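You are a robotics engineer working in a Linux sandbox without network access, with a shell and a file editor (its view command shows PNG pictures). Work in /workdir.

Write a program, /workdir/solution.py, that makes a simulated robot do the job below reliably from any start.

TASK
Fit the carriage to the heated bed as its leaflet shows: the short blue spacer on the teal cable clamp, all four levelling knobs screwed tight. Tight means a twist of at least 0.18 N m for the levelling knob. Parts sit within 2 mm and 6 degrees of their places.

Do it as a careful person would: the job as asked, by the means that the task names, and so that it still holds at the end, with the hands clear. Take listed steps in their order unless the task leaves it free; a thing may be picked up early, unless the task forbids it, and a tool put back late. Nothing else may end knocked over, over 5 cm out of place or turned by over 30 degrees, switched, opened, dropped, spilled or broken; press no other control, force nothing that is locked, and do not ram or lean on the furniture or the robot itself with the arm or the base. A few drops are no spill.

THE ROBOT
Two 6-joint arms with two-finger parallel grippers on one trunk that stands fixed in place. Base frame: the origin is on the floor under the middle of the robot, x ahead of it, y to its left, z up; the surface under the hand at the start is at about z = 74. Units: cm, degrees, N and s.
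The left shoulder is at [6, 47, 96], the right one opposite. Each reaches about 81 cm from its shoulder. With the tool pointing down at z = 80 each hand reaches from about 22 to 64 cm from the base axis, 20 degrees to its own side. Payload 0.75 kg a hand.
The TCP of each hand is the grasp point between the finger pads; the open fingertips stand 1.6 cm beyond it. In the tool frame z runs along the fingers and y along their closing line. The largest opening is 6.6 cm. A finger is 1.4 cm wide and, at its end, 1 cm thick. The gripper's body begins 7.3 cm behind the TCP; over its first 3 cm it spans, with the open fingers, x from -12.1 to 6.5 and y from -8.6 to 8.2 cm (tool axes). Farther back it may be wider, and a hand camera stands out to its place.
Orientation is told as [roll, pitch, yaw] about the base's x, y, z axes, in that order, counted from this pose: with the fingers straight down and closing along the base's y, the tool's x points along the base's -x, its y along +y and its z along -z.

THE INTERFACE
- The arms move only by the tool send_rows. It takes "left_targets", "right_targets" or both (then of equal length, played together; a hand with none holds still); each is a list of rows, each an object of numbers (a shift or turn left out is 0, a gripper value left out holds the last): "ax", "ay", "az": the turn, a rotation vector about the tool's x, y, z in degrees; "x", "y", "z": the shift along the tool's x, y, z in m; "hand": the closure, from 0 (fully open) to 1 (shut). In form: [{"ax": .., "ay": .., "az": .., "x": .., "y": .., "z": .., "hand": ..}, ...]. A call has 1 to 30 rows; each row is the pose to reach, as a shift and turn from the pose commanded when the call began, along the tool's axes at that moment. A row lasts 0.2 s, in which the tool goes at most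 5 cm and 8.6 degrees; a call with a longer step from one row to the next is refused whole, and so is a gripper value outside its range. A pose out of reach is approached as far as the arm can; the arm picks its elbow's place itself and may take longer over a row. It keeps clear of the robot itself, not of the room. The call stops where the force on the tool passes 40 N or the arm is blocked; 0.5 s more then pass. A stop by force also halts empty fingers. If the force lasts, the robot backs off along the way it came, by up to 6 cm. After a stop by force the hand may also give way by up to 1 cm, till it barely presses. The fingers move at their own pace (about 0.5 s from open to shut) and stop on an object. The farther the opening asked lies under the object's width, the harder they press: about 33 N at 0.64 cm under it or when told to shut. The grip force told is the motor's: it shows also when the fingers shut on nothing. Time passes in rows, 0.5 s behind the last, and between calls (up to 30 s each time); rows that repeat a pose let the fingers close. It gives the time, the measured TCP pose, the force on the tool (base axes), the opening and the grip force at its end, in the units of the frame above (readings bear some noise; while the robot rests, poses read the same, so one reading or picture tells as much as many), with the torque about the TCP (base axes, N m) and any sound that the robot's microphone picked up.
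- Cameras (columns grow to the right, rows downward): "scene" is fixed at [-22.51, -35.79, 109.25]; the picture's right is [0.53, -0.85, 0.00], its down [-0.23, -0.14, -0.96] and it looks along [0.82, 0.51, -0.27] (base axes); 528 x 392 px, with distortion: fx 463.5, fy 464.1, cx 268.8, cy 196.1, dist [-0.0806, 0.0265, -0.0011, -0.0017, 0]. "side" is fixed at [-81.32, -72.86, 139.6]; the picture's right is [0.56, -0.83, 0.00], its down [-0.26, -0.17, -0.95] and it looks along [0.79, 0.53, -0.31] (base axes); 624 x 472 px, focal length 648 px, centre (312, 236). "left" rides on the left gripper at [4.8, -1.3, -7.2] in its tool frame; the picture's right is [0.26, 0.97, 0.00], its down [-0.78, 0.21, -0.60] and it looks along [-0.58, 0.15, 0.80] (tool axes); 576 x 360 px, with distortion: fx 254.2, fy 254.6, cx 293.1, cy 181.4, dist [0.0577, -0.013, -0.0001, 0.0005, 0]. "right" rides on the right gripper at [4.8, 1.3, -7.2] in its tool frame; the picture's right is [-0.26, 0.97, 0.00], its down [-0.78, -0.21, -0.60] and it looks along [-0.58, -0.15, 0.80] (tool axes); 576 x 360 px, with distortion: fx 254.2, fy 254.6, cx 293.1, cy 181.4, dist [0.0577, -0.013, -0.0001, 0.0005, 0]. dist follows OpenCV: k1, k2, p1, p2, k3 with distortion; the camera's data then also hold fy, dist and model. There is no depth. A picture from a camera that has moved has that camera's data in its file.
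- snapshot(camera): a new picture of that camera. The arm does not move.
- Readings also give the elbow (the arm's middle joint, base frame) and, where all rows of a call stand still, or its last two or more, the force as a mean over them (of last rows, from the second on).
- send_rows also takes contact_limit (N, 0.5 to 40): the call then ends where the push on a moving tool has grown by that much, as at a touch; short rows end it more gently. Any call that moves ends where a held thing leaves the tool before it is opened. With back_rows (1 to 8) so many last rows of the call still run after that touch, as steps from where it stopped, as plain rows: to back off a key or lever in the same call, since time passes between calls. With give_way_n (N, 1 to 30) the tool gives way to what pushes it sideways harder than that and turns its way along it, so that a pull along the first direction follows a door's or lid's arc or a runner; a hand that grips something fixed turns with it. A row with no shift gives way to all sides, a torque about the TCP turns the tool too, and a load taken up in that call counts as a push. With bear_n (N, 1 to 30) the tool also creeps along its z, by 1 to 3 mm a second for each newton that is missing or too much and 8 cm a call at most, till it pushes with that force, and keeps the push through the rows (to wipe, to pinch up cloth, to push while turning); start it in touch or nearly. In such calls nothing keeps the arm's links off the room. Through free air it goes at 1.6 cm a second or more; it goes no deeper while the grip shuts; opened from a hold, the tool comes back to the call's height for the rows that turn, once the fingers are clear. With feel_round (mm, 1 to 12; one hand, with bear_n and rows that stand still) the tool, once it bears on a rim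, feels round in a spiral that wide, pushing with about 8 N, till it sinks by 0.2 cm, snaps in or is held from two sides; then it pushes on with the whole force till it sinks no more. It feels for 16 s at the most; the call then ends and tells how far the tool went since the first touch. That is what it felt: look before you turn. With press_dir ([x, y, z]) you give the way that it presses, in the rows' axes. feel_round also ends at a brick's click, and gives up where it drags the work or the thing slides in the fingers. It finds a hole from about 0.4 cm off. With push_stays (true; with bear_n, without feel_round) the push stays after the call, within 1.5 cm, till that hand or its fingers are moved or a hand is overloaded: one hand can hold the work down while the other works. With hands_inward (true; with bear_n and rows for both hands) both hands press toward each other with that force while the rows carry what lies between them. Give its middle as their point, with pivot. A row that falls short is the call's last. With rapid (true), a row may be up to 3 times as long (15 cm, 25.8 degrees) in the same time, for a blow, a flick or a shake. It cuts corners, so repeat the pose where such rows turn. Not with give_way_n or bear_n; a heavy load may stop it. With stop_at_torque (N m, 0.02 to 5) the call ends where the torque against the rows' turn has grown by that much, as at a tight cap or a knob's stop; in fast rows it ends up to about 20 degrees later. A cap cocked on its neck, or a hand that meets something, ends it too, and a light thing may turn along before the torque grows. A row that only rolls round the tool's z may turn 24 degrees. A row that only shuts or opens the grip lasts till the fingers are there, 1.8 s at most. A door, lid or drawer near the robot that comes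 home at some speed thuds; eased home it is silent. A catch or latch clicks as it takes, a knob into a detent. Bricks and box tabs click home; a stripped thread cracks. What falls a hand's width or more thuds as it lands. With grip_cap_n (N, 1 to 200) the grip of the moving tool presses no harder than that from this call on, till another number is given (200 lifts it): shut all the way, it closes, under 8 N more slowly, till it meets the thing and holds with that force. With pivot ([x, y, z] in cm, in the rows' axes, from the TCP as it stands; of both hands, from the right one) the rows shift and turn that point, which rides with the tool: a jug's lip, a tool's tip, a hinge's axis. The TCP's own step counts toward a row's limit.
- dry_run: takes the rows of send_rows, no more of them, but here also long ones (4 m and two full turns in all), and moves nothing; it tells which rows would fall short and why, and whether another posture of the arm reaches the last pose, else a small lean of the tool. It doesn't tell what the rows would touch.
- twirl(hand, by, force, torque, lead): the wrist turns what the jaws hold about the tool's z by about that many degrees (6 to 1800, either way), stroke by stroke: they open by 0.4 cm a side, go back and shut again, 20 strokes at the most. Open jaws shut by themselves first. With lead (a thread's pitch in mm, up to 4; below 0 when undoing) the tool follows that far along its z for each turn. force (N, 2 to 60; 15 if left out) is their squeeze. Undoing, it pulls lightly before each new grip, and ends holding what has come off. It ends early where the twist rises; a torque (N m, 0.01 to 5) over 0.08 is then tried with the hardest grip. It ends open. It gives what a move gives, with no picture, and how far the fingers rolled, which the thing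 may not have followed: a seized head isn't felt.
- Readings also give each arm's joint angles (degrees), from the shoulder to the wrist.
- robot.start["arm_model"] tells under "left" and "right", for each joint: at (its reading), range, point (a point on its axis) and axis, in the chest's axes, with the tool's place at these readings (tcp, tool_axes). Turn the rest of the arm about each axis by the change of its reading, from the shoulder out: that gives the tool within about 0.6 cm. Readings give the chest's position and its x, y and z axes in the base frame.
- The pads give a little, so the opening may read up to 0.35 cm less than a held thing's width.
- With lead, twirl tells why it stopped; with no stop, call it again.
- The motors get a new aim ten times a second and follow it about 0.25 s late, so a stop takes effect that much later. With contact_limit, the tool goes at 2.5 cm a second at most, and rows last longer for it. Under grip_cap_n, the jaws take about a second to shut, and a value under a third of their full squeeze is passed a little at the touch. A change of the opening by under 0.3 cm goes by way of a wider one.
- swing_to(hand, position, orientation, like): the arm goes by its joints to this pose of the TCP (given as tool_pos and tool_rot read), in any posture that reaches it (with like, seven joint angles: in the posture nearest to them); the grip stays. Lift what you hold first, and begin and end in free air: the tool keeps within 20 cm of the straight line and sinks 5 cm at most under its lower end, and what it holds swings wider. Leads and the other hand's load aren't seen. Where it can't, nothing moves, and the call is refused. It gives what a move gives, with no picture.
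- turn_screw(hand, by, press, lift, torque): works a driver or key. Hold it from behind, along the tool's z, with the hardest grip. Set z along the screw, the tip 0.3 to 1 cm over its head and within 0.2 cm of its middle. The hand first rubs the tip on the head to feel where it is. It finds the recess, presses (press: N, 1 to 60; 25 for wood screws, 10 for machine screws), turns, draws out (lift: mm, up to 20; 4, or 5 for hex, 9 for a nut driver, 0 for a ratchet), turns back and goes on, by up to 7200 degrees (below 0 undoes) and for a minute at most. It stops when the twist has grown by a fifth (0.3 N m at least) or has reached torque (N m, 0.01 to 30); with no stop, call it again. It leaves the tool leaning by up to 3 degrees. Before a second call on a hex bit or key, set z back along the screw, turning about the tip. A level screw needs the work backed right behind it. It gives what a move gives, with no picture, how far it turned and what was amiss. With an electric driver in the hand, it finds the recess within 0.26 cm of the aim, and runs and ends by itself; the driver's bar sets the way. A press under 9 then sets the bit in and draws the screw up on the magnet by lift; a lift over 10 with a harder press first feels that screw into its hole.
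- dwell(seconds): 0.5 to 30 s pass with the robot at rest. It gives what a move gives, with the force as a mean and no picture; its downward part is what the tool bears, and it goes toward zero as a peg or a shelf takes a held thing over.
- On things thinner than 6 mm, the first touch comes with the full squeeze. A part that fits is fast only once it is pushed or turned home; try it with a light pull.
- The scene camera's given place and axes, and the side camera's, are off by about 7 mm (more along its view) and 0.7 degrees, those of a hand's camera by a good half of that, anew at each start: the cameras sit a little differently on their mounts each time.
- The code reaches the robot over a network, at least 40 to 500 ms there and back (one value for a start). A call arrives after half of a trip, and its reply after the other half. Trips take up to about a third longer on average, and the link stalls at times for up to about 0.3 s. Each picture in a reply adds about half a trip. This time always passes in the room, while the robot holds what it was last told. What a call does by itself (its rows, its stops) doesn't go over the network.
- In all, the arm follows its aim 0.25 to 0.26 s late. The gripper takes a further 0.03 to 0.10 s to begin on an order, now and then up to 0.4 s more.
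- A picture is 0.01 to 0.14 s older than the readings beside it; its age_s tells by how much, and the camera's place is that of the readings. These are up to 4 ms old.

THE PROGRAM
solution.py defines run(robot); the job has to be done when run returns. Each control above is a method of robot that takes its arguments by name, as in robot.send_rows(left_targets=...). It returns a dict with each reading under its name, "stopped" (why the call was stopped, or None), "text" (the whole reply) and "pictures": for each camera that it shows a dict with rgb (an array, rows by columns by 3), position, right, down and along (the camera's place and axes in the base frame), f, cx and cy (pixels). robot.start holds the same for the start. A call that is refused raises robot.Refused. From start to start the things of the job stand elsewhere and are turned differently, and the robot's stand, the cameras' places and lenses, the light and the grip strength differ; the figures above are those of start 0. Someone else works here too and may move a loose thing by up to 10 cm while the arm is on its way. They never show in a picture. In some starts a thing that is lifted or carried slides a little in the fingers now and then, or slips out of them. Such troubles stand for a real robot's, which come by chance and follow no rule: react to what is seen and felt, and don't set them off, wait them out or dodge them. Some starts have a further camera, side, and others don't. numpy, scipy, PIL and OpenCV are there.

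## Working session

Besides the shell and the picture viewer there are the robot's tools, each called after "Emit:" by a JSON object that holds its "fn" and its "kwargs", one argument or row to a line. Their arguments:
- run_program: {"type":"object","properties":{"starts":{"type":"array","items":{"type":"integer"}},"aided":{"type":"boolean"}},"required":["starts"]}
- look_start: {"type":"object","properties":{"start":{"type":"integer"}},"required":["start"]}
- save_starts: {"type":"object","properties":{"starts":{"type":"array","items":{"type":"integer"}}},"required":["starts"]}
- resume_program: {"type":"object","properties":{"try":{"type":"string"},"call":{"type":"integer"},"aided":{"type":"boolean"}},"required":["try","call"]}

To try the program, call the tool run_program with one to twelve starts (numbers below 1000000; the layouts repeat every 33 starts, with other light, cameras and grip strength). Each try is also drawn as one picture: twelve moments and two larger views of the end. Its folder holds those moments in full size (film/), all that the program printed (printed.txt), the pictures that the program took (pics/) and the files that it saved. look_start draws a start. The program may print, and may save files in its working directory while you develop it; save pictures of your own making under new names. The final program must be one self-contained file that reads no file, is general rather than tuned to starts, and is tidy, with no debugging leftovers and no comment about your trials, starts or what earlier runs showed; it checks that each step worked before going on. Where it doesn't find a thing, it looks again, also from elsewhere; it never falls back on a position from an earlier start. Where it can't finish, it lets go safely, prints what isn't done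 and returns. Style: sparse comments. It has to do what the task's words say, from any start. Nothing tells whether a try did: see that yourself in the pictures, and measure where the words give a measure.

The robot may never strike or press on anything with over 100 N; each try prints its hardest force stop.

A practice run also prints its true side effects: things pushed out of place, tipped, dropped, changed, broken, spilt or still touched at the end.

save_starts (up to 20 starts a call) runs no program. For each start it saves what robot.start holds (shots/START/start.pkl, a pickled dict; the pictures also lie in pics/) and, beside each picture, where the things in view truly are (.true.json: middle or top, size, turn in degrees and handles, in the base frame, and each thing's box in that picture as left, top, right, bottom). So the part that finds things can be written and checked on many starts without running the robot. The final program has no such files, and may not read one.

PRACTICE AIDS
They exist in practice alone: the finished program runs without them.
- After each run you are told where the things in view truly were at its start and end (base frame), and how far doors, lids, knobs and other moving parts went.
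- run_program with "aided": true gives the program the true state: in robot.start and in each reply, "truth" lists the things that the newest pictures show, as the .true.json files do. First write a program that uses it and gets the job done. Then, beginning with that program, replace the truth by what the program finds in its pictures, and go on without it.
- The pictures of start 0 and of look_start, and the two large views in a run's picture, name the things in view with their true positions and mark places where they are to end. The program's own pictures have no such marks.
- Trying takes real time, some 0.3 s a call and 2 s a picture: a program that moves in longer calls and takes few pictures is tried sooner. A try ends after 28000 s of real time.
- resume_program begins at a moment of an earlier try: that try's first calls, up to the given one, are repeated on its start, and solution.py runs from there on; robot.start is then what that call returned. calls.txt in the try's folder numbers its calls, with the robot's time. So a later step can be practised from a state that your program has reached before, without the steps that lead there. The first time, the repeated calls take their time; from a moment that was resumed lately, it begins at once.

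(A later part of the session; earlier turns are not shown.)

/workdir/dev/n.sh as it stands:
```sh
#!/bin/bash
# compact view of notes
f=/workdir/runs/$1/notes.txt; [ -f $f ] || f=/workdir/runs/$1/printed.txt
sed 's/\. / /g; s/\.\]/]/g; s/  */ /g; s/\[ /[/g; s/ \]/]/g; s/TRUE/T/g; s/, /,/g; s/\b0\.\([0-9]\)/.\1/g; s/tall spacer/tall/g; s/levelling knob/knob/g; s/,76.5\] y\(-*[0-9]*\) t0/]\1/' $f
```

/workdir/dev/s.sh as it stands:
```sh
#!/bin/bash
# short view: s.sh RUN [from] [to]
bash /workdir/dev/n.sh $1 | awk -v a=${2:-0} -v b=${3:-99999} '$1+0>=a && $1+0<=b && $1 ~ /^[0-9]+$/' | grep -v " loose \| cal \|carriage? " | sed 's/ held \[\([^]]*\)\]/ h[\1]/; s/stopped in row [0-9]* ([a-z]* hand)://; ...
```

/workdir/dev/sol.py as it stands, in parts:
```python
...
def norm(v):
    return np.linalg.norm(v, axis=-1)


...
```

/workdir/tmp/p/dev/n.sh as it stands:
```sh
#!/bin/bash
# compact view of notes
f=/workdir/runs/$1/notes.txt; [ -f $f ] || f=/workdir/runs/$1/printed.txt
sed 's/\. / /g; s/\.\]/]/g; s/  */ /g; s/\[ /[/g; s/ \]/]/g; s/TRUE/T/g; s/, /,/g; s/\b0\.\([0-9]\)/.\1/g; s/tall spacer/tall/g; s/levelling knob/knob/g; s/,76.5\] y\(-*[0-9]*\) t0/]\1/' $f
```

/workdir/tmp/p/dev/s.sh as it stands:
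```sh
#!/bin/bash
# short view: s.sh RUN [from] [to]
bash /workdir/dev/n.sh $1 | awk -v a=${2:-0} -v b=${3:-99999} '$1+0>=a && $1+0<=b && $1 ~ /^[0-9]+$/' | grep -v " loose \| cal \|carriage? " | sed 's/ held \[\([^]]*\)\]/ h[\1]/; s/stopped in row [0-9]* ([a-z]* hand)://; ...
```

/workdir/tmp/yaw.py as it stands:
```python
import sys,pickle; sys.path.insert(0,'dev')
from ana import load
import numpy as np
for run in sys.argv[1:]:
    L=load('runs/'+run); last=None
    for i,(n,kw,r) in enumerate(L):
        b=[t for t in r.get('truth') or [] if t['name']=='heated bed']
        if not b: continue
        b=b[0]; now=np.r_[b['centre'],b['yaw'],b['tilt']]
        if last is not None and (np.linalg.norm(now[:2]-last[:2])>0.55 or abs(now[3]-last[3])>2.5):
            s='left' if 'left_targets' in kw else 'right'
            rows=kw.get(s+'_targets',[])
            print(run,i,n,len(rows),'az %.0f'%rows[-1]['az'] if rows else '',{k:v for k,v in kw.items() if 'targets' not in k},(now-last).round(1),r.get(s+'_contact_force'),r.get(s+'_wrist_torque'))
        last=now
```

Emit:
{"fn": "run_program", "kwargs": {
  "starts": [6,10,13,15,16,17,18,19,22,23,24,26],
  "aided": true
}}

```text
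start 6: the program ran to its end; ended at 1710 s after 721 calls; force stops 0; side effects: none; picture: runs/025_start6/film.png
truly, at the start (base frame, cm): tall spacer middle [41.1, 23.7, 75.7], turned 60.0 degrees; tall spacer middle [36.6, 27.4, 75.7], turned 8.0 degrees; tall spacer middle [29.2, 7.6, 75.7], turned -162.0 degrees; short spacer middle [39.2, 35.7, 75.4], turned 83.0 degrees; bed carriage middle [50.8, -22.7, 76.6], turned 6.0 degrees; levelling knob middle [56.4, 5.2, 75.5], turned 70.0 degrees; levelling knob middle [58.6, 18.2, 75.5], turned -150.0 degrees; levelling knob middle [43.0, 30.7, 75.5], turned -23.0 degrees; levelling knob middle [60.8, 26.6, 75.2], turned -5.0 degrees; heated bed middle [41.9, 5.5, 76.5], turned -90.0 degrees; heated bed kit board middle [44.0, 5.5, 74.9], turned -90.0 degrees; heated bed leaflet middle [75.8, -3.3, 87.3], turned -87.0 degrees
truly, at the end (base frame, cm): tall spacer middle [35.5, -1.5, 76.2], turned -132.0 degrees; tall spacer middle [47.4, -1.9, 76.2], turned 21.0 degrees; tall spacer middle [35.9, 12.9, 76.2], turned 4.0 degrees; bed carriage middle [41.6, 5.5, 78.2], turned -92.0 degrees; levelling knob middle [35.5, -1.5, 78.2], turned -89.0 degrees; levelling knob middle [47.5, -1.9, 78.2], turned 154.0 degrees; levelling knob middle [47.9, 12.5, 78.2], turned 84.0 degrees; levelling knob middle [35.9, 12.9, 78.2], turned -117.0 degrees; heated bed middle [42.1, 5.5, 76.5], turned -92.0 degrees; heated bed kit board middle [44.1, 5.4, 74.9], turned -90.0 degrees
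The carriage is fitted and all four knobs are tight.

start 10: the program ran to its end; ended at 1560 s after 659 calls; force stops 0; side effects: none; picture: runs/025_start10/film.png
truly, at the start (base frame, cm): tall spacer middle [33.1, 40.2, 75.7], turned 145.0 degrees; tall spacer middle [26.7, 42.4, 74.8], turned 88.0 degrees; tall spacer middle [41.0, 27.7, 75.7], turned -110.0 degrees; short spacer middle [26.2, 29.2, 74.6], turned -118.0 degrees; bed carriage middle [50.8, -13.1, 76.9], turned -14.0 degrees; levelling knob middle [41.7, 41.4, 75.5], turned -152.0 degrees; levelling knob middle [46.8, 25.7, 75.5], turned -145.0 degrees; levelling knob middle [55.3, 17.5, 75.5], turned 112.0 degrees; levelling knob middle [48.3, 39.6, 75.5], turned 171.0 degrees; heated bed middle [41.9, 10.5, 76.5], turned -90.0 degrees; heated bed kit board middle [44.0, 10.5, 74.9], turned -90.0 degrees
truly, at the end (base frame, cm): tall spacer middle [35.3, 17.4, 76.2], turned -12.0 degrees; tall spacer middle [47.7, 3.5, 76.2], turned 122.0 degrees; tall spacer middle [35.8, 3.0, 76.2], turned -138.0 degrees; short spacer middle [47.2, 17.9, 76.5], turned -87.0 degrees; bed carriage middle [41.6, 10.5, 78.2], turned 92.0 degrees; levelling knob middle [35.2, 17.4, 78.2], turned -1.0 degrees; levelling knob middle [47.2, 17.8, 78.2], turned -15.0 degrees; levelling knob middle [47.8, 3.4, 78.2], turned -143.0 degrees; levelling knob middle [35.8, 3.0, 78.2], turned -54.0 degrees; heated bed middle [41.9, 10.4, 76.5], turned -88.0 degrees; heated bed kit board middle [44.2, 10.3, 74.9], turned -90.0 degrees
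The carriage is fitted and all four knobs are tight.

start 13: the program ran to its end; ended at 1478 s after 691 calls; force stops 0; side effects: none; picture: runs/025_start13/film.png
truly, at the start (base frame, cm): tall spacer middle [35.4, 21.5, 75.7], turned 13.0 degrees; tall spacer middle [54.1, 17.9, 75.7], turned 117.0 degrees; tall spacer middle [59.1, 20.0, 75.7], turned 146.0 degrees; short spacer middle [56.5, 28.0, 75.4], turned -14.0 degrees; bed carriage middle [46.0, -23.8, 76.9], turned -95.0 degrees; levelling knob middle [26.9, 12.3, 74.9], turned 142.0 degrees; levelling knob middle [47.7, 30.6, 75.5], turned -4.0 degrees; levelling knob middle [34.0, 32.5, 75.5], turned 77.0 degrees; levelling knob middle [41.7, 27.2, 75.5], turned -84.0 degrees; heated bed middle [41.9, 0.5, 76.5], turned -90.0 degrees; heated bed kit board middle [44.0, 0.5, 74.9], turned -90.0 degrees
truly, at the end (base frame, cm): tall spacer middle [36.7, 7.2, 76.2], turned -155.0 degrees; tall spacer middle [36.6, -7.2, 76.2], turned 117.0 degrees; tall spacer middle [48.6, -7.3, 76.2], turned 71.0 degrees; bed carriage middle [42.7, 0.0, 78.2], turned -90.0 degrees; levelling knob middle [36.7, 7.2, 78.2], turned -12.0 degrees; levelling knob middle [48.7, 7.2, 78.2], turned 82.0 degrees; levelling knob middle [48.6, -7.2, 78.2], turned 103.0 degrees; levelling knob middle [36.6, -7.2, 78.2], turned 18.0 degrees; heated bed middle [43.1, 0.0, 76.5], turned -90.0 degrees; heated bed kit board middle [44.2, 0.5, 74.9], turned -90.0 degrees
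The carriage is fitted and all four knobs are tight.

start 15: the program ran to its end; ended at 1592 s after 713 calls; force stops 0; side effects: none; picture: runs/025_start15/film.png
truly, at the start (base frame, cm): tall spacer middle [29.2, 0.6, 75.7], turned -18.0 degrees; tall spacer middle [32.1, 33.0, 75.7], turned -176.0 degrees; tall spacer middle [28.2, 11.3, 75.7], turned 7.0 degrees; short spacer middle [39.2, 23.9, 75.4], turned -50.0 degrees; bed carriage middle [43.6, -25.3, 76.3], turned 179.0 degrees; levelling knob middle [59.9, 3.5, 75.5], turned -105.0 degrees; levelling knob middle [33.1, 39.2, 75.5], turned 134.0 degrees; levelling knob middle [58.5, 10.3, 75.5], turned 25.0 degrees; levelling knob middle [53.8, 31.6, 75.5], turned -155.0 degrees; heated bed middle [41.9, 5.5, 76.5], turned -90.0 degrees; heated bed kit board middle [44.0, 5.5, 74.9], turned -90.0 degrees
truly, at the end (base frame, cm): tall spacer middle [36.0, 12.8, 76.2], turned 178.0 degrees; tall spacer middle [47.5, -2.0, 76.2], turned 107.0 degrees; tall spacer middle [35.5, -1.5, 76.2], turned -74.0 degrees; short spacer middle [47.9, 12.5, 76.5], turned 110.0 degrees; bed carriage middle [41.7, 5.4, 78.2], turned 88.0 degrees; levelling knob middle [47.5, -2.0, 78.2], turned 56.0 degrees; levelling knob middle [36.0, 12.8, 78.2], turned -78.0 degrees; levelling knob middle [35.5, -1.5, 78.2], turned 168.0 degrees; levelling knob middle [48.0, 12.4, 78.2], turned -47.0 degrees; heated bed middle [42.1, 5.4, 76.5], turned -92.0 degrees; heated bed kit board middle [44.2, 5.3, 74.9], turned -90.0 degrees
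The carriage is fitted and all four knobs are tight.

start 16: the program ran to its end; ended at 1463 s after 670 calls; force stops 0; side effects: none; picture: runs/025_start16/film.png
truly, at the start (base frame, cm): tall spacer middle [36.2, 30.0, 75.7], turned 7.0 degrees; tall spacer middle [52.4, 13.5, 75.7], turned 115.0 degrees; tall spacer middle [45.0, 17.6, 75.7], turned -156.0 degrees; short spacer middle [49.0, 20.5, 75.4], turned -174.0 degrees; bed carriage middle [49.4, -19.5, 76.9], turned 100.0 degrees; levelling knob middle [28.9, -5.0, 75.5], turned 6.0 degrees; levelling knob middle [52.3, 33.2, 75.5], turned 4.0 degrees; levelling knob middle [55.8, 23.0, 75.5], turned 166.0 degrees; levelling knob middle [28.9, 22.9, 75.5], turned 128.0 degrees; heated bed middle [41.9, 0.5, 76.5], turned -90.0 degrees; heated bed kit board middle [44.0, 0.5, 74.9], turned -90.0 degrees
truly, at the end (base frame, cm): tall spacer middle [48.3, -7.1, 76.2], turned -58.0 degrees; tall spacer middle [36.4, -7.2, 76.2], turned 179.0 degrees; tall spacer middle [36.2, 7.2, 76.2], turned 46.0 degrees; short spacer middle [48.2, 7.3, 76.5], turned 119.0 degrees; bed carriage middle [42.3, 0.1, 78.2], turned 91.0 degrees; levelling knob middle [36.3, -7.1, 78.2], turned -180.0 degrees; levelling knob middle [48.3, -7.0, 78.2], turned 105.0 degrees; levelling knob middle [48.2, 7.4, 78.2], turned -88.0 degrees; levelling knob middle [36.2, 7.3, 78.2], turned -85.0 degrees; heated bed middle [42.7, 0.1, 76.5], turned -90.0 degrees; heated bed kit board middle [44.1, 0.5, 74.9], turned -90.0 degrees
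The carriage is fitted and all four knobs are tight.

start 17: the program ran to its end; ended at 1421 s after 671 calls; force stops 0; side effects: none; picture: runs/025_start17/film.png
truly, at the start (base frame, cm): tall spacer middle [29.7, 11.3, 75.7], turned -51.0 degrees; tall spacer middle [45.9, 21.1, 75.7], turned -49.0 degrees; tall spacer middle [59.4, -8.8, 75.7], turned 173.0 degrees; short spacer middle [58.0, 4.9, 75.4], turned 36.0 degrees; bed carriage middle [48.7, -22.2, 76.9], turned -132.0 degrees; levelling knob middle [27.1, -2.5, 74.9], turned 50.0 degrees; levelling knob middle [56.5, 29.5, 75.5], turned 89.0 degrees; levelling knob middle [38.0, 13.7, 75.5], turned -22.0 degrees; levelling knob middle [48.3, 29.7, 75.5], turned 104.0 degrees; heated bed middle [41.9, 0.5, 76.5], turned -90.0 degrees; heated bed kit board middle [44.0, 0.5, 74.9], turned -90.0 degrees
truly, at the end (base frame, cm): tall spacer middle [36.2, 7.2, 76.2], turned 91.0 degrees; tall spacer middle [36.3, -7.2, 76.2], turned 162.0 degrees; tall spacer middle [48.2, -7.2, 76.2], turned 123.0 degrees; short spacer middle [48.2, 7.2, 76.5], turned 111.0 degrees; bed carriage middle [42.2, 0.0, 78.2], turned 90.0 degrees; levelling knob middle [36.3, -7.2, 78.2], turned 64.0 degrees; levelling knob middle [48.3, -7.2, 78.2], turned 170.0 degrees; levelling knob middle [36.2, 7.2, 78.2], turned 120.0 degrees; levelling knob middle [48.2, 7.2, 78.2], turned -155.0 degrees; heated bed middle [42.6, 0.0, 76.5], turned -90.0 degrees; heated bed kit board middle [44.2, 0.5, 74.9], turned -90.0 degrees
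The carriage is fitted and all four knobs are tight.

start 18: the program ran to its end; ended at 1582 s after 734 calls; force stops 0; side effects: none; picture: runs/025_start18/film.png
truly, at the start (base frame, cm): tall spacer middle [52.5, 29.7, 75.7], turned -167.0 degrees; tall spacer middle [66.2, 27.1, 74.9], turned -129.0 degrees; tall spacer middle [30.9, 24.3, 74.9], turned 71.0 degrees; short spacer middle [40.6, 21.4, 75.4], turned -66.0 degrees; bed carriage middle [45.8, -29.5, 76.4], turned 32.0 degrees; levelling knob middle [34.9, 16.8, 75.5], turned 27.0 degrees; levelling knob middle [47.2, 31.1, 75.5], turned 177.0 degrees; levelling knob middle [46.8, 19.8, 75.5], turned 39.0 degrees; levelling knob middle [60.4, 5.7, 75.5], turned -126.0 degrees; heated bed middle [46.9, 0.5, 76.5], turned -90.0 degrees; heated bed kit board middle [49.0, 0.5, 74.9], turned -90.0 degrees
truly, at the end (base frame, cm): tall spacer middle [41.0, -6.4, 76.2], turned -162.0 degrees; tall spacer middle [53.0, -6.5, 76.2], turned 90.0 degrees; tall spacer middle [41.2, 8.0, 76.2], turned 134.0 degrees; short spacer middle [53.1, 7.9, 76.5], turned -152.0 degrees; bed carriage middle [47.1, 0.8, 78.2], turned -91.0 degrees; levelling knob middle [53.1, 7.9, 78.2], turned 125.0 degrees; levelling knob middle [41.0, -6.4, 78.2], turned -101.0 degrees; levelling knob middle [41.1, 8.0, 78.2], turned -160.0 degrees; levelling knob middle [52.9, -6.5, 78.2], turned 6.0 degrees; heated bed middle [47.4, 0.8, 76.5], turned -91.0 degrees
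The carriage is fitted and all four knobs are tight.

start 19: the program ran to its end; ended at 1446 s after 688 calls; force stops 0; side effects: none; picture: runs/025_start19/film.png
truly, at the start (base frame, cm): tall spacer middle [56.0, -10.1, 75.7], turned -55.0 degrees; tall spacer middle [42.5, 29.3, 75.7], turned -107.0 degrees; tall spacer middle [45.7, 19.9, 75.7], turned -87.0 degrees; short spacer middle [54.0, 19.6, 75.4], turned 20.0 degrees; bed carriage middle [51.0, -27.4, 76.6], turned 35.0 degrees; levelling knob middle [56.8, 10.5, 75.5], turned 11.0 degrees; levelling knob middle [39.1, 23.5, 75.5], turned -84.0 degrees; levelling knob middle [30.8, 33.0, 75.5], turned -135.0 degrees; levelling knob middle [56.0, 31.6, 75.5], turned 113.0 degrees; heated bed middle [41.9, 0.5, 76.5], turned -90.0 degrees; heated bed kit board middle [44.0, 0.5, 74.9], turned -90.0 degrees
truly, at the end (base frame, cm): tall spacer middle [46.4, -7.6, 76.2], turned -94.0 degrees; tall spacer middle [34.5, -7.7, 76.2], turned 115.0 degrees; tall spacer middle [34.3, 6.7, 76.2], turned 104.0 degrees; bed carriage middle [40.4, -0.5, 78.2], turned -89.0 degrees; levelling knob middle [34.5, -7.7, 78.2], turned 52.0 degrees; levelling knob middle [34.3, 6.7, 78.2], turned 52.0 degrees; levelling knob middle [46.3, 6.8, 78.2], turned -28.0 degrees; levelling knob middle [46.5, -7.6, 78.2], turned 124.0 degrees; heated bed middle [40.8, -0.4, 76.5], turned -89.0 degrees; heated bed kit board middle [44.1, 0.5, 74.9], turned -90.0 degrees
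The carriage is fitted and all four knobs are tight.

start 22: the program ran to its end; ended at 1528 s after 690 calls; force stops 0; side effects: none; picture: runs/025_start22/film.png
truly, at the start (base frame, cm): tall spacer middle [55.2, 13.9, 75.7], turned -171.0 degrees; tall spacer middle [54.6, 24.4, 75.7], turned 101.0 degrees; tall spacer middle [29.6, 33.8, 75.7], turned -160.0 degrees; short spacer middle [26.5, 19.7, 74.6], turned -103.0 degrees; bed carriage middle [50.9, -21.9, 76.5], turned -77.0 degrees; levelling knob middle [27.3, 1.1, 75.2], turned 101.0 degrees; levelling knob middle [28.6, 13.5, 75.5], turned 90.0 degrees; levelling knob middle [57.8, -2.1, 75.5], turned 169.0 degrees; levelling knob middle [42.8, 35.3, 75.5], turned -23.0 degrees; heated bed middle [41.9, 5.5, 76.5], turned -90.0 degrees; heated bed kit board middle [44.0, 5.5, 74.9], turned -90.0 degrees; heated bed leaflet middle [77.2, 3.5, 87.3], turned -74.0 degrees
truly, at the end (base frame, cm): tall spacer middle [35.9, 12.7, 76.2], turned -62.0 degrees; tall spacer middle [35.5, -1.7, 76.2], turned -99.0 degrees; tall spacer middle [47.4, -2.1, 76.2], turned -133.0 degrees; short spacer middle [47.9, 12.3, 76.5], turned -75.0 degrees; bed carriage middle [41.7, 5.3, 78.2], turned -92.0 degrees; levelling knob middle [47.9, 12.3, 78.2], turned -34.0 degrees; levelling knob middle [35.9, 12.7, 78.2], turned 146.0 degrees; levelling knob middle [47.4, -2.1, 78.2], turned -169.0 degrees; levelling knob middle [35.4, -1.7, 78.2], turned 115.0 degrees; heated bed middle [42.1, 5.3, 76.5], turned -92.0 degrees; heated bed kit board middle [44.2, 5.3, 74.9], turned -90.0 degrees
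The carriage is fitted and all four knobs are tight.

start 23: the program ran to its end; ended at 1689 s after 688 calls; force stops 0; side effects: none; picture: runs/025_start23/film.png
truly, at the start (base frame, cm): tall spacer middle [53.4, 28.8, 75.7], turned -23.0 degrees; tall spacer middle [53.4, 32.4, 75.7], turned 133.0 degrees; tall spacer middle [48.1, 26.9, 75.7], turned 176.0 degrees; short spacer middle [30.2, 12.2, 75.4], turned -38.0 degrees; bed carriage middle [39.5, -30.4, 76.3], turned -61.0 degrees; levelling knob middle [56.1, 21.5, 75.5], turned 28.0 degrees; levelling knob middle [31.6, 19.1, 75.5], turned -69.0 degrees; levelling knob middle [59.3, 9.5, 75.5], turned -12.0 degrees; levelling knob middle [48.3, 32.6, 75.5], turned -173.0 degrees; heated bed middle [41.9, 0.5, 76.5], turned -90.0 degrees; heated bed kit board middle [44.0, 0.5, 74.9], turned -90.0 degrees
truly, at the end (base frame, cm): tall spacer middle [35.6, -7.9, 76.2], turned -152.0 degrees; tall spacer middle [47.6, -7.9, 76.2], turned 68.0 degrees; tall spacer middle [35.6, 6.5, 76.2], turned -4.0 degrees; short spacer middle [47.5, 6.5, 76.5], turned -99.0 degrees; bed carriage middle [41.6, -0.7, 78.2], turned 90.0 degrees; levelling knob middle [47.6, 6.5, 78.2], turned 123.0 degrees; levelling knob middle [35.6, 6.4, 78.2], turned 71.0 degrees; levelling knob middle [47.6, -7.9, 78.2], turned 121.0 degrees; levelling knob middle [35.6, -8.0, 78.2], turned -71.0 degrees; heated bed middle [42.0, -0.7, 76.5], turned -90.0 degrees; heated bed kit board middle [44.2, 0.5, 74.9], turned -90.0 degrees
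The carriage is fitted and all four knobs are tight.

start 24: the program ran to its end; ended at 1554 s after 655 calls; force stops 0; side effects: none; picture: runs/025_start24/film.png
truly, at the start (base frame, cm): tall spacer middle [52.6, 27.3, 75.7], turned 38.0 degrees; tall spacer middle [61.5, 33.3, 74.9], turned -162.0 degrees; tall spacer middle [56.3, 22.8, 75.7], turned 76.0 degrees; short spacer middle [59.1, 13.4, 75.4], turned -68.0 degrees; bed carriage middle [43.5, -21.5, 76.2], turned -102.0 degrees; levelling knob middle [43.9, 42.4, 75.5], turned -171.0 degrees; levelling knob middle [31.6, 38.7, 75.5], turned -32.0 degrees; levelling knob middle [54.6, 36.0, 75.5], turned 88.0 degrees; levelling knob middle [54.8, 13.2, 75.5], turned -178.0 degrees; heated bed middle [41.9, 10.5, 76.5], turned -90.0 degrees; heated bed kit board middle [44.0, 10.5, 74.9], turned -90.0 degrees
truly, at the end (base frame, cm): tall spacer middle [35.8, 3.1, 76.2], turned 9.0 degrees; tall spacer middle [47.8, 3.4, 76.2], turned 143.0 degrees; tall spacer middle [35.5, 17.5, 76.2], turned -54.0 degrees; short spacer middle [47.5, 17.8, 76.5], turned -24.0 degrees; bed carriage middle [41.7, 10.5, 78.2], turned 91.0 degrees; levelling knob middle [35.9, 3.1, 78.2], turned -31.0 degrees; levelling knob middle [47.5, 17.8, 78.2], turned 75.0 degrees; levelling knob middle [35.5, 17.5, 78.2], turned -128.0 degrees; levelling knob middle [47.9, 3.4, 78.2], turned 34.0 degrees; heated bed middle [42.1, 10.4, 76.5], turned -89.0 degrees; heated bed kit board middle [44.2, 10.3, 74.9], turned -90.0 degrees
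The carriage is fitted and all four knobs are tight.

start 26: the program ran to its end; ended at 1590 s after 693 calls; force stops 0; side effects: none; picture: runs/025_start26/film.png
truly, at the start (base frame, cm): tall spacer middle [57.9, 25.4, 75.7], turned -131.0 degrees; tall spacer middle [57.4, 29.4, 75.7], turned 176.0 degrees; tall spacer middle [43.5, 16.8, 75.7], turned 68.0 degrees; short spacer middle [51.1, 26.2, 75.4], turned 95.0 degrees; bed carriage middle [48.5, -23.4, 76.9], turned 178.0 degrees; levelling knob middle [45.7, 32.7, 75.5], turned 29.0 degrees; levelling knob middle [31.7, 18.9, 75.5], turned -107.0 degrees; levelling knob middle [34.5, 29.8, 75.5], turned 156.0 degrees; levelling knob middle [56.7, 4.7, 75.5], turned -54.0 degrees; heated bed middle [41.9, 0.5, 76.5], turned -90.0 degrees; heated bed kit board middle [44.0, 0.5, 74.9], turned -90.0 degrees
truly, at the end (base frame, cm): tall spacer middle [48.5, -7.0, 76.2], turned -119.0 degrees; tall spacer middle [36.5, -7.4, 76.2], turned 98.0 degrees; tall spacer middle [36.0, 7.0, 76.2], turned -99.0 degrees; short spacer middle [48.0, 7.4, 76.5], turned 29.0 degrees; bed carriage middle [42.2, -0.1, 78.2], turned 92.0 degrees; levelling knob middle [36.5, -7.4, 78.2], turned 114.0 degrees; levelling knob middle [36.0, 7.0, 78.2], turned 33.0 degrees; levelling knob middle [48.0, 7.4, 78.2], turned -101.0 degrees; levelling knob middle [48.5, -7.0, 78.2], turned 94.0 degrees; heated bed middle [42.7, 0.0, 76.5], turned -88.0 degrees; heated bed kit board middle [44.2, 0.5, 74.9], turned -90.0 degrees
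The carriage is fitted and all four knobs are tight.
```

```bash
cd /workdir; python3 dev/sum.py 025; for d in runs/025_*; do echo $d $(grep -h " fingers \(left\|right\)" $d/notes.txt | awk '{print substr($4,1,1),$5}') $(grep -h calibrated $d/notes.txt | sed 's/.*calibrated//; s/z\[.*//'); done;  python3 tmp/yaw.py $(cd runs; ls -d 025_*) | cut -c1-150
```

```text
025_start6 K(2204 s1 f5 0.47 z0.06 78.2) K(2209 s1 f7 0.54 z0.15 78.2) 
     414 a pose is out of the left arm's reach
     K(2214 s1 f7 0.46 z0.27 78.2) K(2228 s1 f8 0.51 z0.1 78.2) t1710 seeks0
025_start10 K(2232 s1 f9 0.51 z0.18 78.2) K(2228 s1 f10 0.51 z0.05 78.2) 
     420 the levelling knob is no longer there
     K(2214 s1 f7 0.53 z0.11 78.2) K(2218 s1 f8 0.54 z0.1 78.2) t1560 seeks0
025_start13 K(2232 s1 f10 0.54 z0.07 78.2) K(2227 s1 f11 0.48 z0.19 78.2) K(2213 s1 f7 0.49 z0.09 78.2) K(2212 s1 f6 0.49 z0.11 78.2) t1478 seeks0
025_start15 K(2213 s1 f7 0.47 z0.12 78.2) K(2209 s1 f7 0.47 z0.12 78.2) K(2206 s1 f8 0.48 z0.33 78.2) K(2211 s1 f6 0.44 z0.14 78.2) t1592 seeks1
025_start16 
     79 the tall spacer is no longer there
     92 the tall spacer is no longer there
     125 the tall spacer is no longer there
     K(2201 s1 f5 0.48 z0.02 78.2) K(2208 s1 f7 0.47 z0.02 78.2) K(2223 s1 f9 0.51 z0.08 78.2) K(2206 s1 f6 0.49 z0.12 78.2) t1462 seeks1
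025_start17 K(2211 s1 f7 0.48 z0.19 78.2) K(2228 s1 f7 0.47 z0.06 78.2) K(2217 s1 f7 0.48 z0.05 78.2) K(2209 s1 f5 0.45 z0.03 78.2) t1421 seeks3
025_start18 
     126 the tall spacer is no longer there
     K(2219 s1 f10 0.51 z0.04 78.2) K(2215 s1 f8 0.43 z0.13 78.2) K(2203 s1 f7 0.48 z0.11 78.2) K(2204 s1 f7 0.48 z0.13 78.2) t1582 seeks0
025_start19 K(2222 s1 f9 0.46 z0.14 78.2) K(2223 s1 f9 0.46 z0.11 78.2) K(2231 s1 f12 0.46 z0.19 78.2) K(2223 s1 f8 0.48 z0.23 78.2) t1446 seeks0
025_start22 K(2204 s1 f7 0.48 z0.23 78.2) K(2234 s1 f9 0.48 z0.07 78.2) K(2214 s1 f8 0.44 z0.16 78.2) K(2211 s1 f7 0.50 z0.09 78.2) t1528 seeks1
025_start23 K(2210 s1 f6 0.43 z0.04 78.2) K(2213 s1 f9 0.44 z0.17 78.2) K(2217 s1 f7 0.48 z0.06 78.2) K(2217 s1 f8 0.48 z0.09 78.2) t1689 seeks2
025_start24 K(2222 s1 f9 0.48 z0.18 78.2) K(2215 s1 f7 0.49 z0.04 78.2) K(2225 s1 f8 0.48 z-0.06 78.2) K(2211 s1 f5 0.47 z0.01 78.2) t1554 seeks1
025_start26 
     81 the tall spacer is no longer there
     K(2222 s1 f7 0.47 z0.12 78.2) K(2246 s1 f12 0.58 z0.05 78.2) K(2227 s1 f12 0.50 z0.24 78.2) K(2204 s1 f8 0.48 z0.14 78.2) t1590 seeks3
runs/025_start10 l 62 r 60 <[41.66 10.66 75.31]
runs/025_start13 l 62 r 60 <[41.13 0.59 75.11]
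runs/025_start15 l 62 r 61 <[41.88 5.53 75.1 ]
runs/025_start16 l 62 r 60 <[41.67 0.43 75.17]
runs/025_start17 l 62 r 61 <[41.36 0.5 75.28]
runs/025_start18 l 62 r 61 <[46.47 0.69 75.43]
runs/025_start19 l 62 r 61 <[42.13 0.67 75.18]
runs/025_start22 l 62 r 59 <[42.03 5.45 75.13]
runs/025_start23 l 62 r 62 <[41.99 0.49 75.14]
runs/025_start24 l 61 r 61 <[42.19 10.39 75.17]
runs/025_start26 l 62 r 59 <[41.55 0.98 75.11]
runs/025_start6 l 62 r 60 <[41.35 6.13 75.22]
025_start10 534 send_rows 11 az -0 {} [-2.7  2.9  0.   1.   0. ] [10.7, -12.5, -3.0] [0.12, 0.46, 0.12]
025_start10 650 send_rows 9 az 1 {} [ 2.1 -1.8  0.   2.   0. ] [-15.7, 14.1, 4.8] [0.01, -0.73, 0.24]
025_start10 651 send_rows 5 az 0 {} [ 0.4 -0.4  0.   0.   0. ] [-16.1, 14.5, 5.1] [-0.09, -0.73, 0.37]
025_start15 549 send_rows 11 az 1 {} [-2.1 -2.3  0.   0.   0. ] [-6.7, 15.7, 3.9] [-0.05, -0.06, -0.06]
025_start15 550 send_rows 7 az -0 {} [-0.5 -0.7  0.  -1.   0. ] [-3.4, 17.5, 3.4] [0.1, 0.69, -0.41]
025_start15 552 send_rows 2 az 0 {} [-1.1 -0.7  0.   0.   0. ] [-4.9, -4.2, -1.6] [-0.12, -0.22, 0.1]
025_start15 703 send_rows 14 az -0 {} [ 2.4  3.6  0.  -1.   0. ] [6.8, -16.9, -3.1] [0.28, 0.04, -0.19]
025_start15 704 send_rows 8 az 0 {} [0.9 1.  0.  0.  0. ] [6.1, -17.2, -1.9] [0.25, 0.12, -0.18]
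025_start18 345 send_rows 15 az 1 {} [-4.8  0.3  0.   2.   0. ] [17.0, -10.6, -1.6] [0.29, 0.53, -0.2]
025_start18 346 send_rows 8 az -0 {} [-0.9 -0.4  0.   0.   0. ] [14.7, -7.3, -2.1] [0.08, 0.29, -0.15]
025_start18 723 send_rows 12 az 2 {} [ 3.7 -0.6  0.  -2.   0. ] [-19.6, 12.8, 3.7] [-0.3, -0.36, 0.22]
025_start18 724 send_rows 8 az 0 {} [ 1.   0.4  0.  -1.   0. ] [-15.9, 6.8, 3.4] [-0.02, 0.1, 0.03]
025_start18 725 send_rows 7 az -0 {} [0.7 0.6 0.  0.  0. ] [-17.6, 9.5, 1.1] [-0.3, -0.27, 0.17]
025_start19 535 send_rows 9 az -0 {} [-1.  -0.6  0.   0.   0. ] [16.5, -10.8, -1.2] [0.36, 0.26, -0.22]
025_start19 536 send_rows 7 az 0 {} [-0.5 -0.3  0.  -1.   0. ] [15.8, -9.6, -1.7] [0.23, 0.16, -0.09]
025_start22 531 send_rows 12 az 0 {} [-2.7 -2.5  0.  -1.   0. ] [-3.2, 11.7, 3.8] [0.23, 0.17, -0.15]
025_start22 533 send_rows 9 az -0 {} [-1.1 -0.8  0.   0.   0. ] [2.7, 12.0, 6.0] [0.01, 0.53, -0.33]
025_start22 680 send_rows 13 az 0 {} [ 1.7  2.7  0.  -2.   0. ] [4.2, -16.2, -0.9] [0.39, 0.16, -0.12]
025_start22 681 send_rows 10 az 0 {} [1.3 1.4 0.  0.  0. ] [4.9, -12.4, -4.5] [-0.2, 0.17, -0.04]
025_start23 537 send_rows 6 az -1 {} [-0.8 -1.   0.   1.   0. ] [13.0, 16.4, -3.3] [-0.22, 0.21, 0.0]
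025_start24 501 send_rows 12 az -2 {} [-3.3  3.5  0.   2.   0. ] [12.1, -9.5, -4.2] [0.21, 0.41, 0.0]
025_start24 646 send_rows 9 az -0 {} [ 2.4 -1.9  0.   1.   0. ] [-15.5, 12.3, 2.6] [-0.22, -0.6, 0.13]
025_start6 552 send_rows 11 az 1 {} [-1.4 -1.9  0.  -1.   0. ] [-5.4, 18.0, 2.3] [-0.34, 0.02, -0.03]
025_start6 553 send_rows 9 az -0 {} [-1.4 -1.4  0.  -1.   0. ] [-4.7, 18.8, 3.4] [-0.04, 0.04, -0.3]
025_start6 711 send_rows 13 az -0 {} [2.1 3.  0.  0.  0. ] [4.3, -15.8, -1.9] [0.27, 0.02, 0.04]
025_start6 712 send_rows 9 az 0 {} [ 1.1  1.2  0.  -1.   0. ] [4.7, -15.7, -2.5] [0.12, 0.08, -0.08]
```

View /workdir/runs/025_start13/film.png

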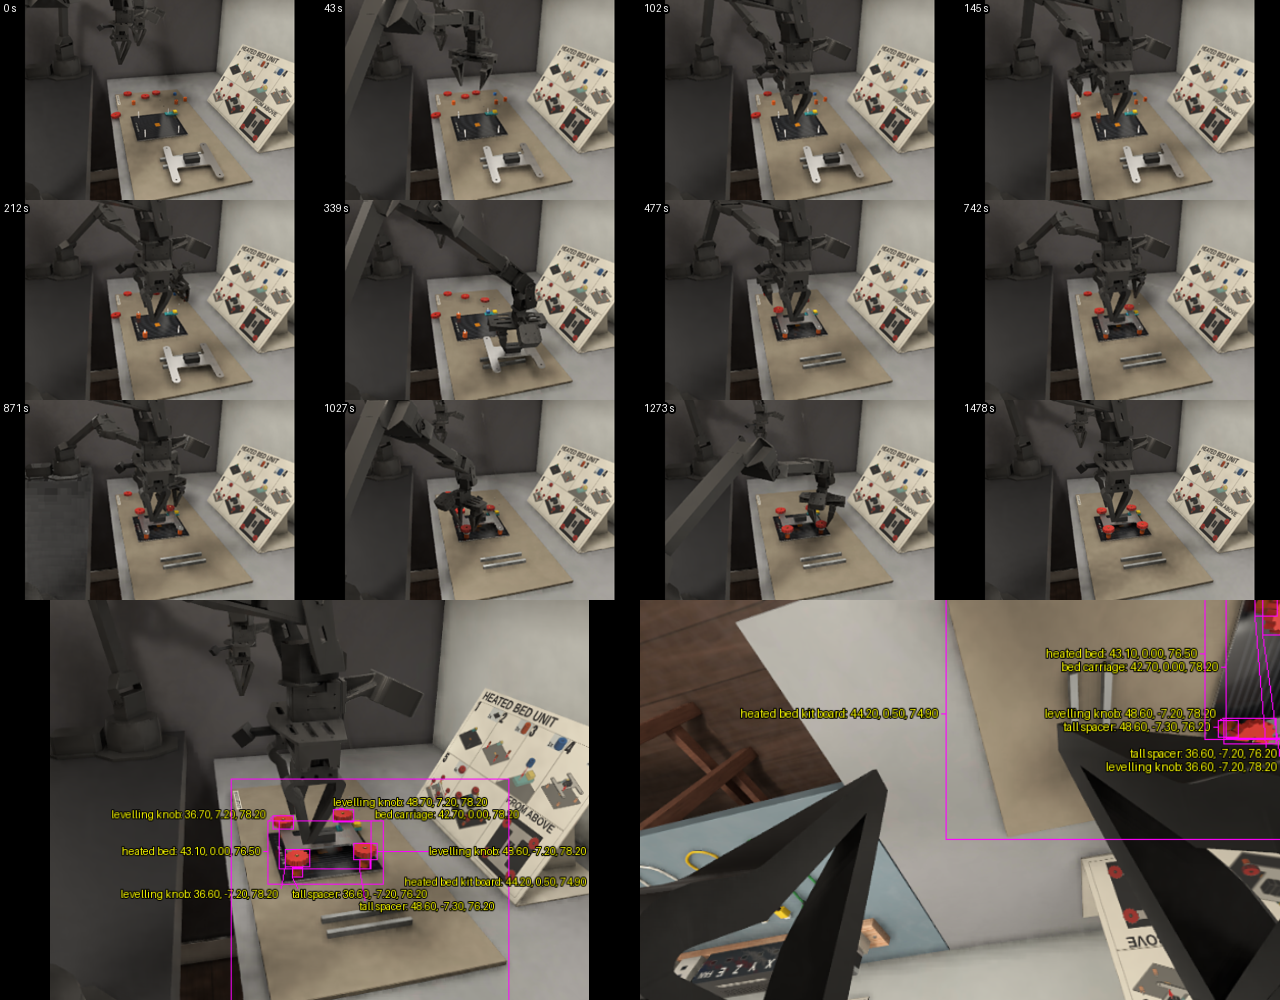

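```bash
cd /workdir && W=220 bash dev/s.sh 025_start6 395 440; grep -l "held lost" runs/*/notes.txt; grep -h "TROUBLE" runs/02*/notes.txt | cut -d' ' -f1- | sed 's/^ *[0-9]* *[0-9]* //' | cut -c1-80 | sort | uniq -c | sort -rn; cat > tmp/slip.py <<'EOF'
import sys,re,glob
import numpy as np
for d in sorted(glob.glob('runs/02[0-9]_*')):
    last=None
    for l in open(d+'/notes.txt'):
        w=l.split()
        if len(w)>3 and w[2]=='picked':
            z=re.findall(r'<\[([^\]]*)\]',l); a,b=(np.array(x.split(),float) for x in z[:2]); last=b
            if np.linalg.norm(a-b)>0.35: print(d[5:],w[0],'pick',a,b)
        if len(w)>3 and w[2]=='offset' and last is not None:
            h=np.array(re.search(r'held \[([^\]]*)\]',l).group(1).split(),float)
            if np.linalg.norm(h-last)>0.3: print(d[5:],w[0],'carry',last,h)
            last=h
EOF
python3 tmp/slip.py; grep -h -o "sound[^']*'\|heard[^']*'" runs/02*/notes.txt | sort | uniq -c
```

```text
 396 942 firm .29 160.97 159.77 F[-.6,2.0,8.0] T[-.03,.03,.29] gap3.68 T [35.3,12.0,78.2] T [41.8,5.0]-89
 397 942 firm .27 156.26 154.77 F[-6.0,7.3,7.2] T[-.19,-.28,.27] gap3.68 T [35.3,12.0,78.2] T [41.8,5.0]-89
 398 944 firm .28 151.41 149.76 F[-3.4,7.3,6.2] T[-.13,-.27,.28] gap3.68 T [35.3,12.0,78.2] T [41.8,5.0]-89
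 399 944 firm .40 146.71 144.76 F[-5.5,6.6,5.7] T[-.2,-.2,.4] gap3.68 T [35.3,12.0,78.2] T [41.8,5.0]-89
 400 946 firm .42 141.93 139.76 F[-5.2,7.4,6.3] T[-.24,-.28,.42] gap3.68 T [35.3,12.0,78.2] T [41.8,5.0]-89
 401 946 firm .42 136.99 134.75 F[-2.0,3.6,6.5] T[-.02,-.12,.42] gap3.68 T [35.3,12.0,78.2] T [41.8,5.0]-89
 402 948 firm .54 132.36 129.75 F[-1.9,5.3,6.0] T[-.1,-.15,.54] gap3.68 T [35.3,12.0,78.2] T [41.8,5.0]-89
 402 948 stroke 2209.54 .54
 406 952 confirm True knob [.02 -.07 .15] 1.07 103 .99 T [35.2,12.0,78.2] T [41.8,4.9]-89
 406 952 CHECKPOINT knob
 411 964 inspect knob <[58.13 18.79 75.82] z[.01 .02 1] y35> [.98 .98 .98 .98 .98] T [58.7,18.1,75.5]
 411 964 plan knob 10.58 left <[0 -0 1.22] z[0 0 -1] y75>
 414 972 hover knob [.11 -.01 -.02] 104 1.00 lean -.00 left
 414 972 TROUBLE a pose is out of the left arm's reach
 419 980 CHECKPOINT knob
 423 989 wider 27 4 59 -> 43 5 59 [.26 .06 .42 -.34 -.23 -.1]
 423 989 inspect knob <[56.26 5.87 75.28] z[.01 0 1] y-2> [.96 .96 .95 .96 .96] T [56.5,5.1,75.5]
 423 989 plan knob 17.37 left <[.39 -0 1.48] z[-.44 0 -.9] y132>
 426 998 hover knob [-.1 .19 -.08] 101 .97 lean 26.00 left
 427 1002 at [.19 -.04 .18] F[-4.9,4.2,3.3] T[.17,.15,-.01] gap5.58 
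 428 1007 at [.12 -.13 .08] F[-4.5,3.2,3.2] T[.14,.18,-.02] gap5.58 
 431 1011 picked <[.27 0 1.4] z[-.44 0 -.9] y180> <[.21 .01 1.43] z[-.43 0 -.9] y180> 72 .94 F[11.3,-10.9,-3.8] T[.18,.13,-.03] gap3.77 
 431 1011 destination 15.70 <[-4.9 0 2.95] z[0 0 1] y-170> None
 435 1021 wider 99 11 123 -> 100 4 121 [-.29 -.04 -.38 .33 .66 -.22]
 437 1025 offset [.13 -.09 .64] .16 h[.22 -0 1.4] 25.81 73 .95 bed 92 .81 F [2.5 -1.7 3] T [36.7,4.7,78.9] y-53 t2 T [41.8,4.9]-89
runs/020_start1/notes.txt
     17 TROUBLE the bed isn't to be seen
     14 TROUBLE the tall spacer is no longer there
     13 TROUBLE the knob left the fingers
      5 TROUBLE there is no way to take hold of a carriage
      5 TROUBLE the levelling knob is no longer there
      4 TROUBLE there is no way to take hold of a levelling knob
      3 TROUBLE the tall spacer isn't in the hand
      2 TROUBLE the levelling knob couldn't be brought over its place
      1 TROUBLE what looked like a tall spacer isn't one
      1 TROUBLE the tall spacer wasn't caught (0.00 cm)
      1 TROUBLE the tall spacer can't be brought to the bed
      1 TROUBLE the short spacer is no longer there
      1 TROUBLE the right arm was stopped: stopped in row 7 (right hand): the force on t
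      1 TROUBLE the right arm was stopped: stopped in row 6 (right hand): the force on t
      1 TROUBLE the right arm was stopped: stopped in row 15 (right hand): the held thin
      1 TROUBLE the right arm was stopped: stopped in row 13 (right hand): the held thin
      1 TROUBLE the levelling knob is on a screw already
      1 TROUBLE the left arm was stopped: stopped in row 14 (left hand): the arm was blo
      1 TROUBLE a screw is out of reach
      1 TROUBLE a pose is out of the left arm's reach
      1 TROUBLE a levelling knob isn't in its place
020_start0 55 carry [0.39 0.04 0.89] [0.22 0.04 1.3 ]
020_start0 184 carry [0.35 0.01 1.21] [-0.07 -0.01  1.79]
020_start1 192 pick [0.5  0.   1.35] [ 0.61 -0.04  1.02]
020_start1 196 carry [ 0.61 -0.04  1.02] [ 0.49 -0.18  1.29]
020_start2 259 pick [0.47 0.   1.34] [0.48 0.17 1.74]
020_start2 263 carry [0.48 0.17 1.74] [0.58 0.   1.27]
020_start2 274 carry [0.59 0.01 1.22] [0.72 0.38 0.69]
020_start2 276 carry [0.72 0.38 0.69] [0.58 0.02 1.22]
021_start0 186 carry [0.43 0.01 1.25] [0.15 0.   1.7 ]
021_start25 144 carry [0.33 0.02 1.36] [0.21 0.04 1.7 ]
022_start20 121 carry [0.31 0.01 0.9 ] [ 0.25 -0.02  1.23]
022_start20 456 pick [0.41 0.   1.56] [0.14 0.01 2.17]
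022_start27 64 carry [0.37 0.   0.88] [0.24 0.04 1.15]
022_start6 178 carry [ 0.01 -0.21  1.63] [-0.15 -0.22  2.1 ]
024_start9 151 carry [0.31 0.   1.31] [0.12 0.04 1.66]
024_start9 403 pick [0.06 0.   1.17] [0.08 0.03 1.6 ]
025_start16 579 carry [0.08 0.   1.23] [0.12 0.02 1.63]
025_start22 143 carry [ 0.31 -0.    1.2 ] [0.19 0.05 1.5 ]
025_start23 150 carry [0.25 0.02 1.47] [0.39 0.   1.14]
025_start23 183 carry [0.47 0.02 1.02] [0.42 0.02 1.42]
025_start26 69 carry [0.53 0.   0.85] [0.38 0.03 1.18]
025_start6 321 carry [-0.01  0.    1.2 ] [0.02 0.01 1.58]
```

```bash
cd /workdir && grep -n "STOPPED\|TROUBLE\|held lost" runs/020_start1/notes.txt runs/020_start2/notes.txt runs/020_start10/notes.txt runs/020_start0/notes.txt | grep -v "torque grew\|bed isn't to be" | cut -c1-330 | head -40; grep -l "held thing" runs/*/notes.txt
```

```text
runs/020_start1/notes.txt:20:  41  100 TROUBLE the tall spacer is no longer there
runs/020_start1/notes.txt:37:  88  220 STOPPED F[0.7, -0.2, 3.1] T[-0.01, -0.08, -0.01] gap1.48 ['the left tool went since the first touch: [-0.09, 0.06, -2.69]', 'stopped in row 3 (left hand): it sank and bears again, or is held from two sides; the commanded']
runs/020_start1/notes.txt:46: 108  262 held lost 1.43 9 0.21
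runs/020_start1/notes.txt:47: 108  262 TROUBLE the tall spacer isn't in the hand
runs/020_start1/notes.txt:53: 127  305 held lost 1.45 8 0.20
runs/020_start1/notes.txt:54: 127  305 TROUBLE the tall spacer isn't in the hand
runs/020_start1/notes.txt:60: 146  348 held lost 1.43 10 0.22
runs/020_start1/notes.txt:61: 146  348 TROUBLE the tall spacer isn't in the hand
runs/020_start1/notes.txt:73: 176  419 STOPPED F[5.0, 8.3, 2.1] T[-0.16, 0.15, -0.09] gap1.45 ['the right tool went since the first touch: [-0.15, -0.2, -2.8]', 'stopped in row 3 (right hand): it sank and bears again, or is held from two sides; the commande']
runs/020_start1/notes.txt:92: 221  526 STOPPED F[-3.8, -5.4, -0.6] T[0.19, -0.17, 0.01] gap1.49 ['the right tool went since the first touch: [-0.07, -0.07, -0.9]', 'stopped in row 3 (right hand): it sank and bears again, or is held from two sides; the commande']
runs/020_start1/notes.txt:119: 281  671 STOPPED F[7.9, 6.9, 5.7] T[-0.38, 0.82, 0.46] gap4.37 ['the right tool went since the first touch: [-0.02, -0.03, -0.87]', 'stopped in row 3 (right hand): it sank and bears again, or is held from two sides; the commande']
runs/020_start1/notes.txt:152: 357  876 STOPPED F[-3.7, 5.0, -1.9] T[-0.31, -0.31, 0.01] gap3.68 ['the left tool went since the first touch: [-0.11, 0.35, -0.16]', 'stopped in row 3 (left hand): it sank and bears again, or is held from two sides; the commanded']
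runs/020_start1/notes.txt:219: 481 1203 TROUBLE the levelling knob couldn't be brought over its place
runs/020_start1/notes.txt:254: 557 1401 TROUBLE a levelling knob isn't in its place
runs/020_start1/notes.txt:262: 575 1443 STOPPED F[-7.0, 5.3, -3.3] T[-0.1, 0.07, -0.14] gap3.69 ['stops so far: 1', 'stopped in row 14 (left hand): the arm was blocked; the commanded pose is now the measured one']
runs/020_start1/notes.txt:263: 575 1443 TROUBLE the left arm was stopped: stopped in row 14 (left hand): the arm was blocked; the commanded pose is now the measured one
runs/020_start1/notes.txt:271: 601 1513 STOPPED F[0.2, -1.4, 0.2] T[0.01, 0.07, -0.03] gap0.04 ['stops so far: 1', 'stopped in row 15 (right hand): the held thing left the tool; the commanded pose is now the mea']
runs/020_start1/notes.txt:272: 601 1513 TROUBLE the right arm was stopped: stopped in row 15 (right hand): the held thing left the tool; the commanded pose is now the measured one
runs/020_start1/notes.txt:280: 627 1579 STOPPED F[-2.2, -2.4, 0.1] T[0.14, 0.01, -0.02] gap0.00 ['stops so far: 1', 'stopped in row 13 (right hand): the held thing left the tool; the commanded pose is now the mea']
runs/020_start1/notes.txt:281: 627 1579 TROUBLE the right arm was stopped: stopped in row 13 (right hand): the held thing left the tool; the commanded pose is now the measured one
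runs/020_start2/notes.txt:46:  99  233 TROUBLE the tall spacer is no longer there
runs/020_start2/notes.txt:78: 192  463 STOPPED F[-0.9, 0.3, 0.8] T[0.11, 0.0, 0.03] gap1.44 ['the right tool went since the first touch: [-0.12, -0.13, -2.77]', 'stopped in row 3 (right hand): it sank and bears again, or is held from two sides; the commande']
runs/020_start2/notes.txt:98: 240  568 STOPPED F[-6.8, 5.2, 2.2] T[-0.26, -0.22, 0.01] gap1.46 ['the left tool went since the first touch: [-0.05, 0.02, -2.05]', 'stopped in row 3 (left hand): it sank and bears again, or is held from two sides; the commanded']
runs/020_start2/notes.txt:114: 270  640 STOPPED F[-0.4, -0.7, 3.2] T[0.02, -0.13, -0.06] gap4.37 ['the right tool went since the first touch: [-0.08, -0.6, -1.09]', 'stopped in row 3 (right hand): it sank and bears again, or is held from two sides; the commande']
runs/020_start2/notes.txt:135: 311  733 TROUBLE there is no way to take hold of a carriage
runs/020_start2/notes.txt:139: 321  754 TROUBLE there is no way to take hold of a carriage
runs/020_start2/notes.txt:143: 331  775 TROUBLE there is no way to take hold of a carriage
runs/020_start2/notes.txt:147: 341  796 TROUBLE there is no way to take hold of a carriage
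runs/020_start2/notes.txt:151: 351  816 TROUBLE there is no way to take hold of a carriage
runs/020_start10/notes.txt:28:  57  128 STOPPED F[0.9, -1.7, 0.1] T[0.03, -0.07, 0.03] gap1.46 ['the left tool went since the first touch: [-0.02, 0.01, -1.05]', 'stopped in row 3 (left hand): it sank and bears again, or is held from two sides; the commanded']
runs/020_start10/notes.txt:60: 129  308 STOPPED F[-2.4, 1.2, 1.0] T[-0.1, -0.22, -0.04] gap1.50 ['the left tool went since the first touch: [-0.01, -0.01, -2.69]', 'stopped in row 3 (left hand): it sank and bears again, or is held from two sides; the commanded']
runs/020_start0/notes.txt:30:  63  152 TROUBLE the tall spacer is no longer there
runs/020_start0/notes.txt:64: 136  321 TROUBLE the short spacer is no longer there
runs/020_start0/notes.txt:86: 189  450 STOPPED F[-7.5, -8.0, -1.3] T[0.15, -0.19, -0.13] gap4.40 ['the right tool went since the first touch: [-0.08, -0.16, -1.14]', 'stopped in row 3 (right hand): it sank and bears again, or is held from two sides; the commande']
runs/020_start0/notes.txt:131: 289  716 STOPPED F[-1.4, 0.5, 2.3] T[-0.34, -0.4, -0.01] gap3.75 ['the left tool went since the first touch: [0.01, 0.03, -0.16]', 'stopped in row 3 (left hand): it sank and bears again, or is held from two sides; the commanded']
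runs/020_start0/notes.txt:134: 294  727 TROUBLE the knob left the fingers
runs/020_start0/notes.txt:150: 333  830 STOPPED F[-11.0, 7.2, -2.0] T[-0.1, -0.35, -0.05] gap3.72 ['the left tool went since the first touch: [-0.07, 0.08, -0.01]', 'stopped in row 3 (left hand): it sank and bears again, or is held from two sides; the commanded']
runs/020_start0/notes.txt:155: 343  851 TROUBLE the knob left the fingers
runs/020_start0/notes.txt:163: 363  898 TROUBLE there is no way to take hold of a levelling knob
runs/020_start0/notes.txt:167: 373  919 TROUBLE there is no way to take hold of a levelling knob
runs/019_start7/notes.txt
runs/020_start1/notes.txt
```

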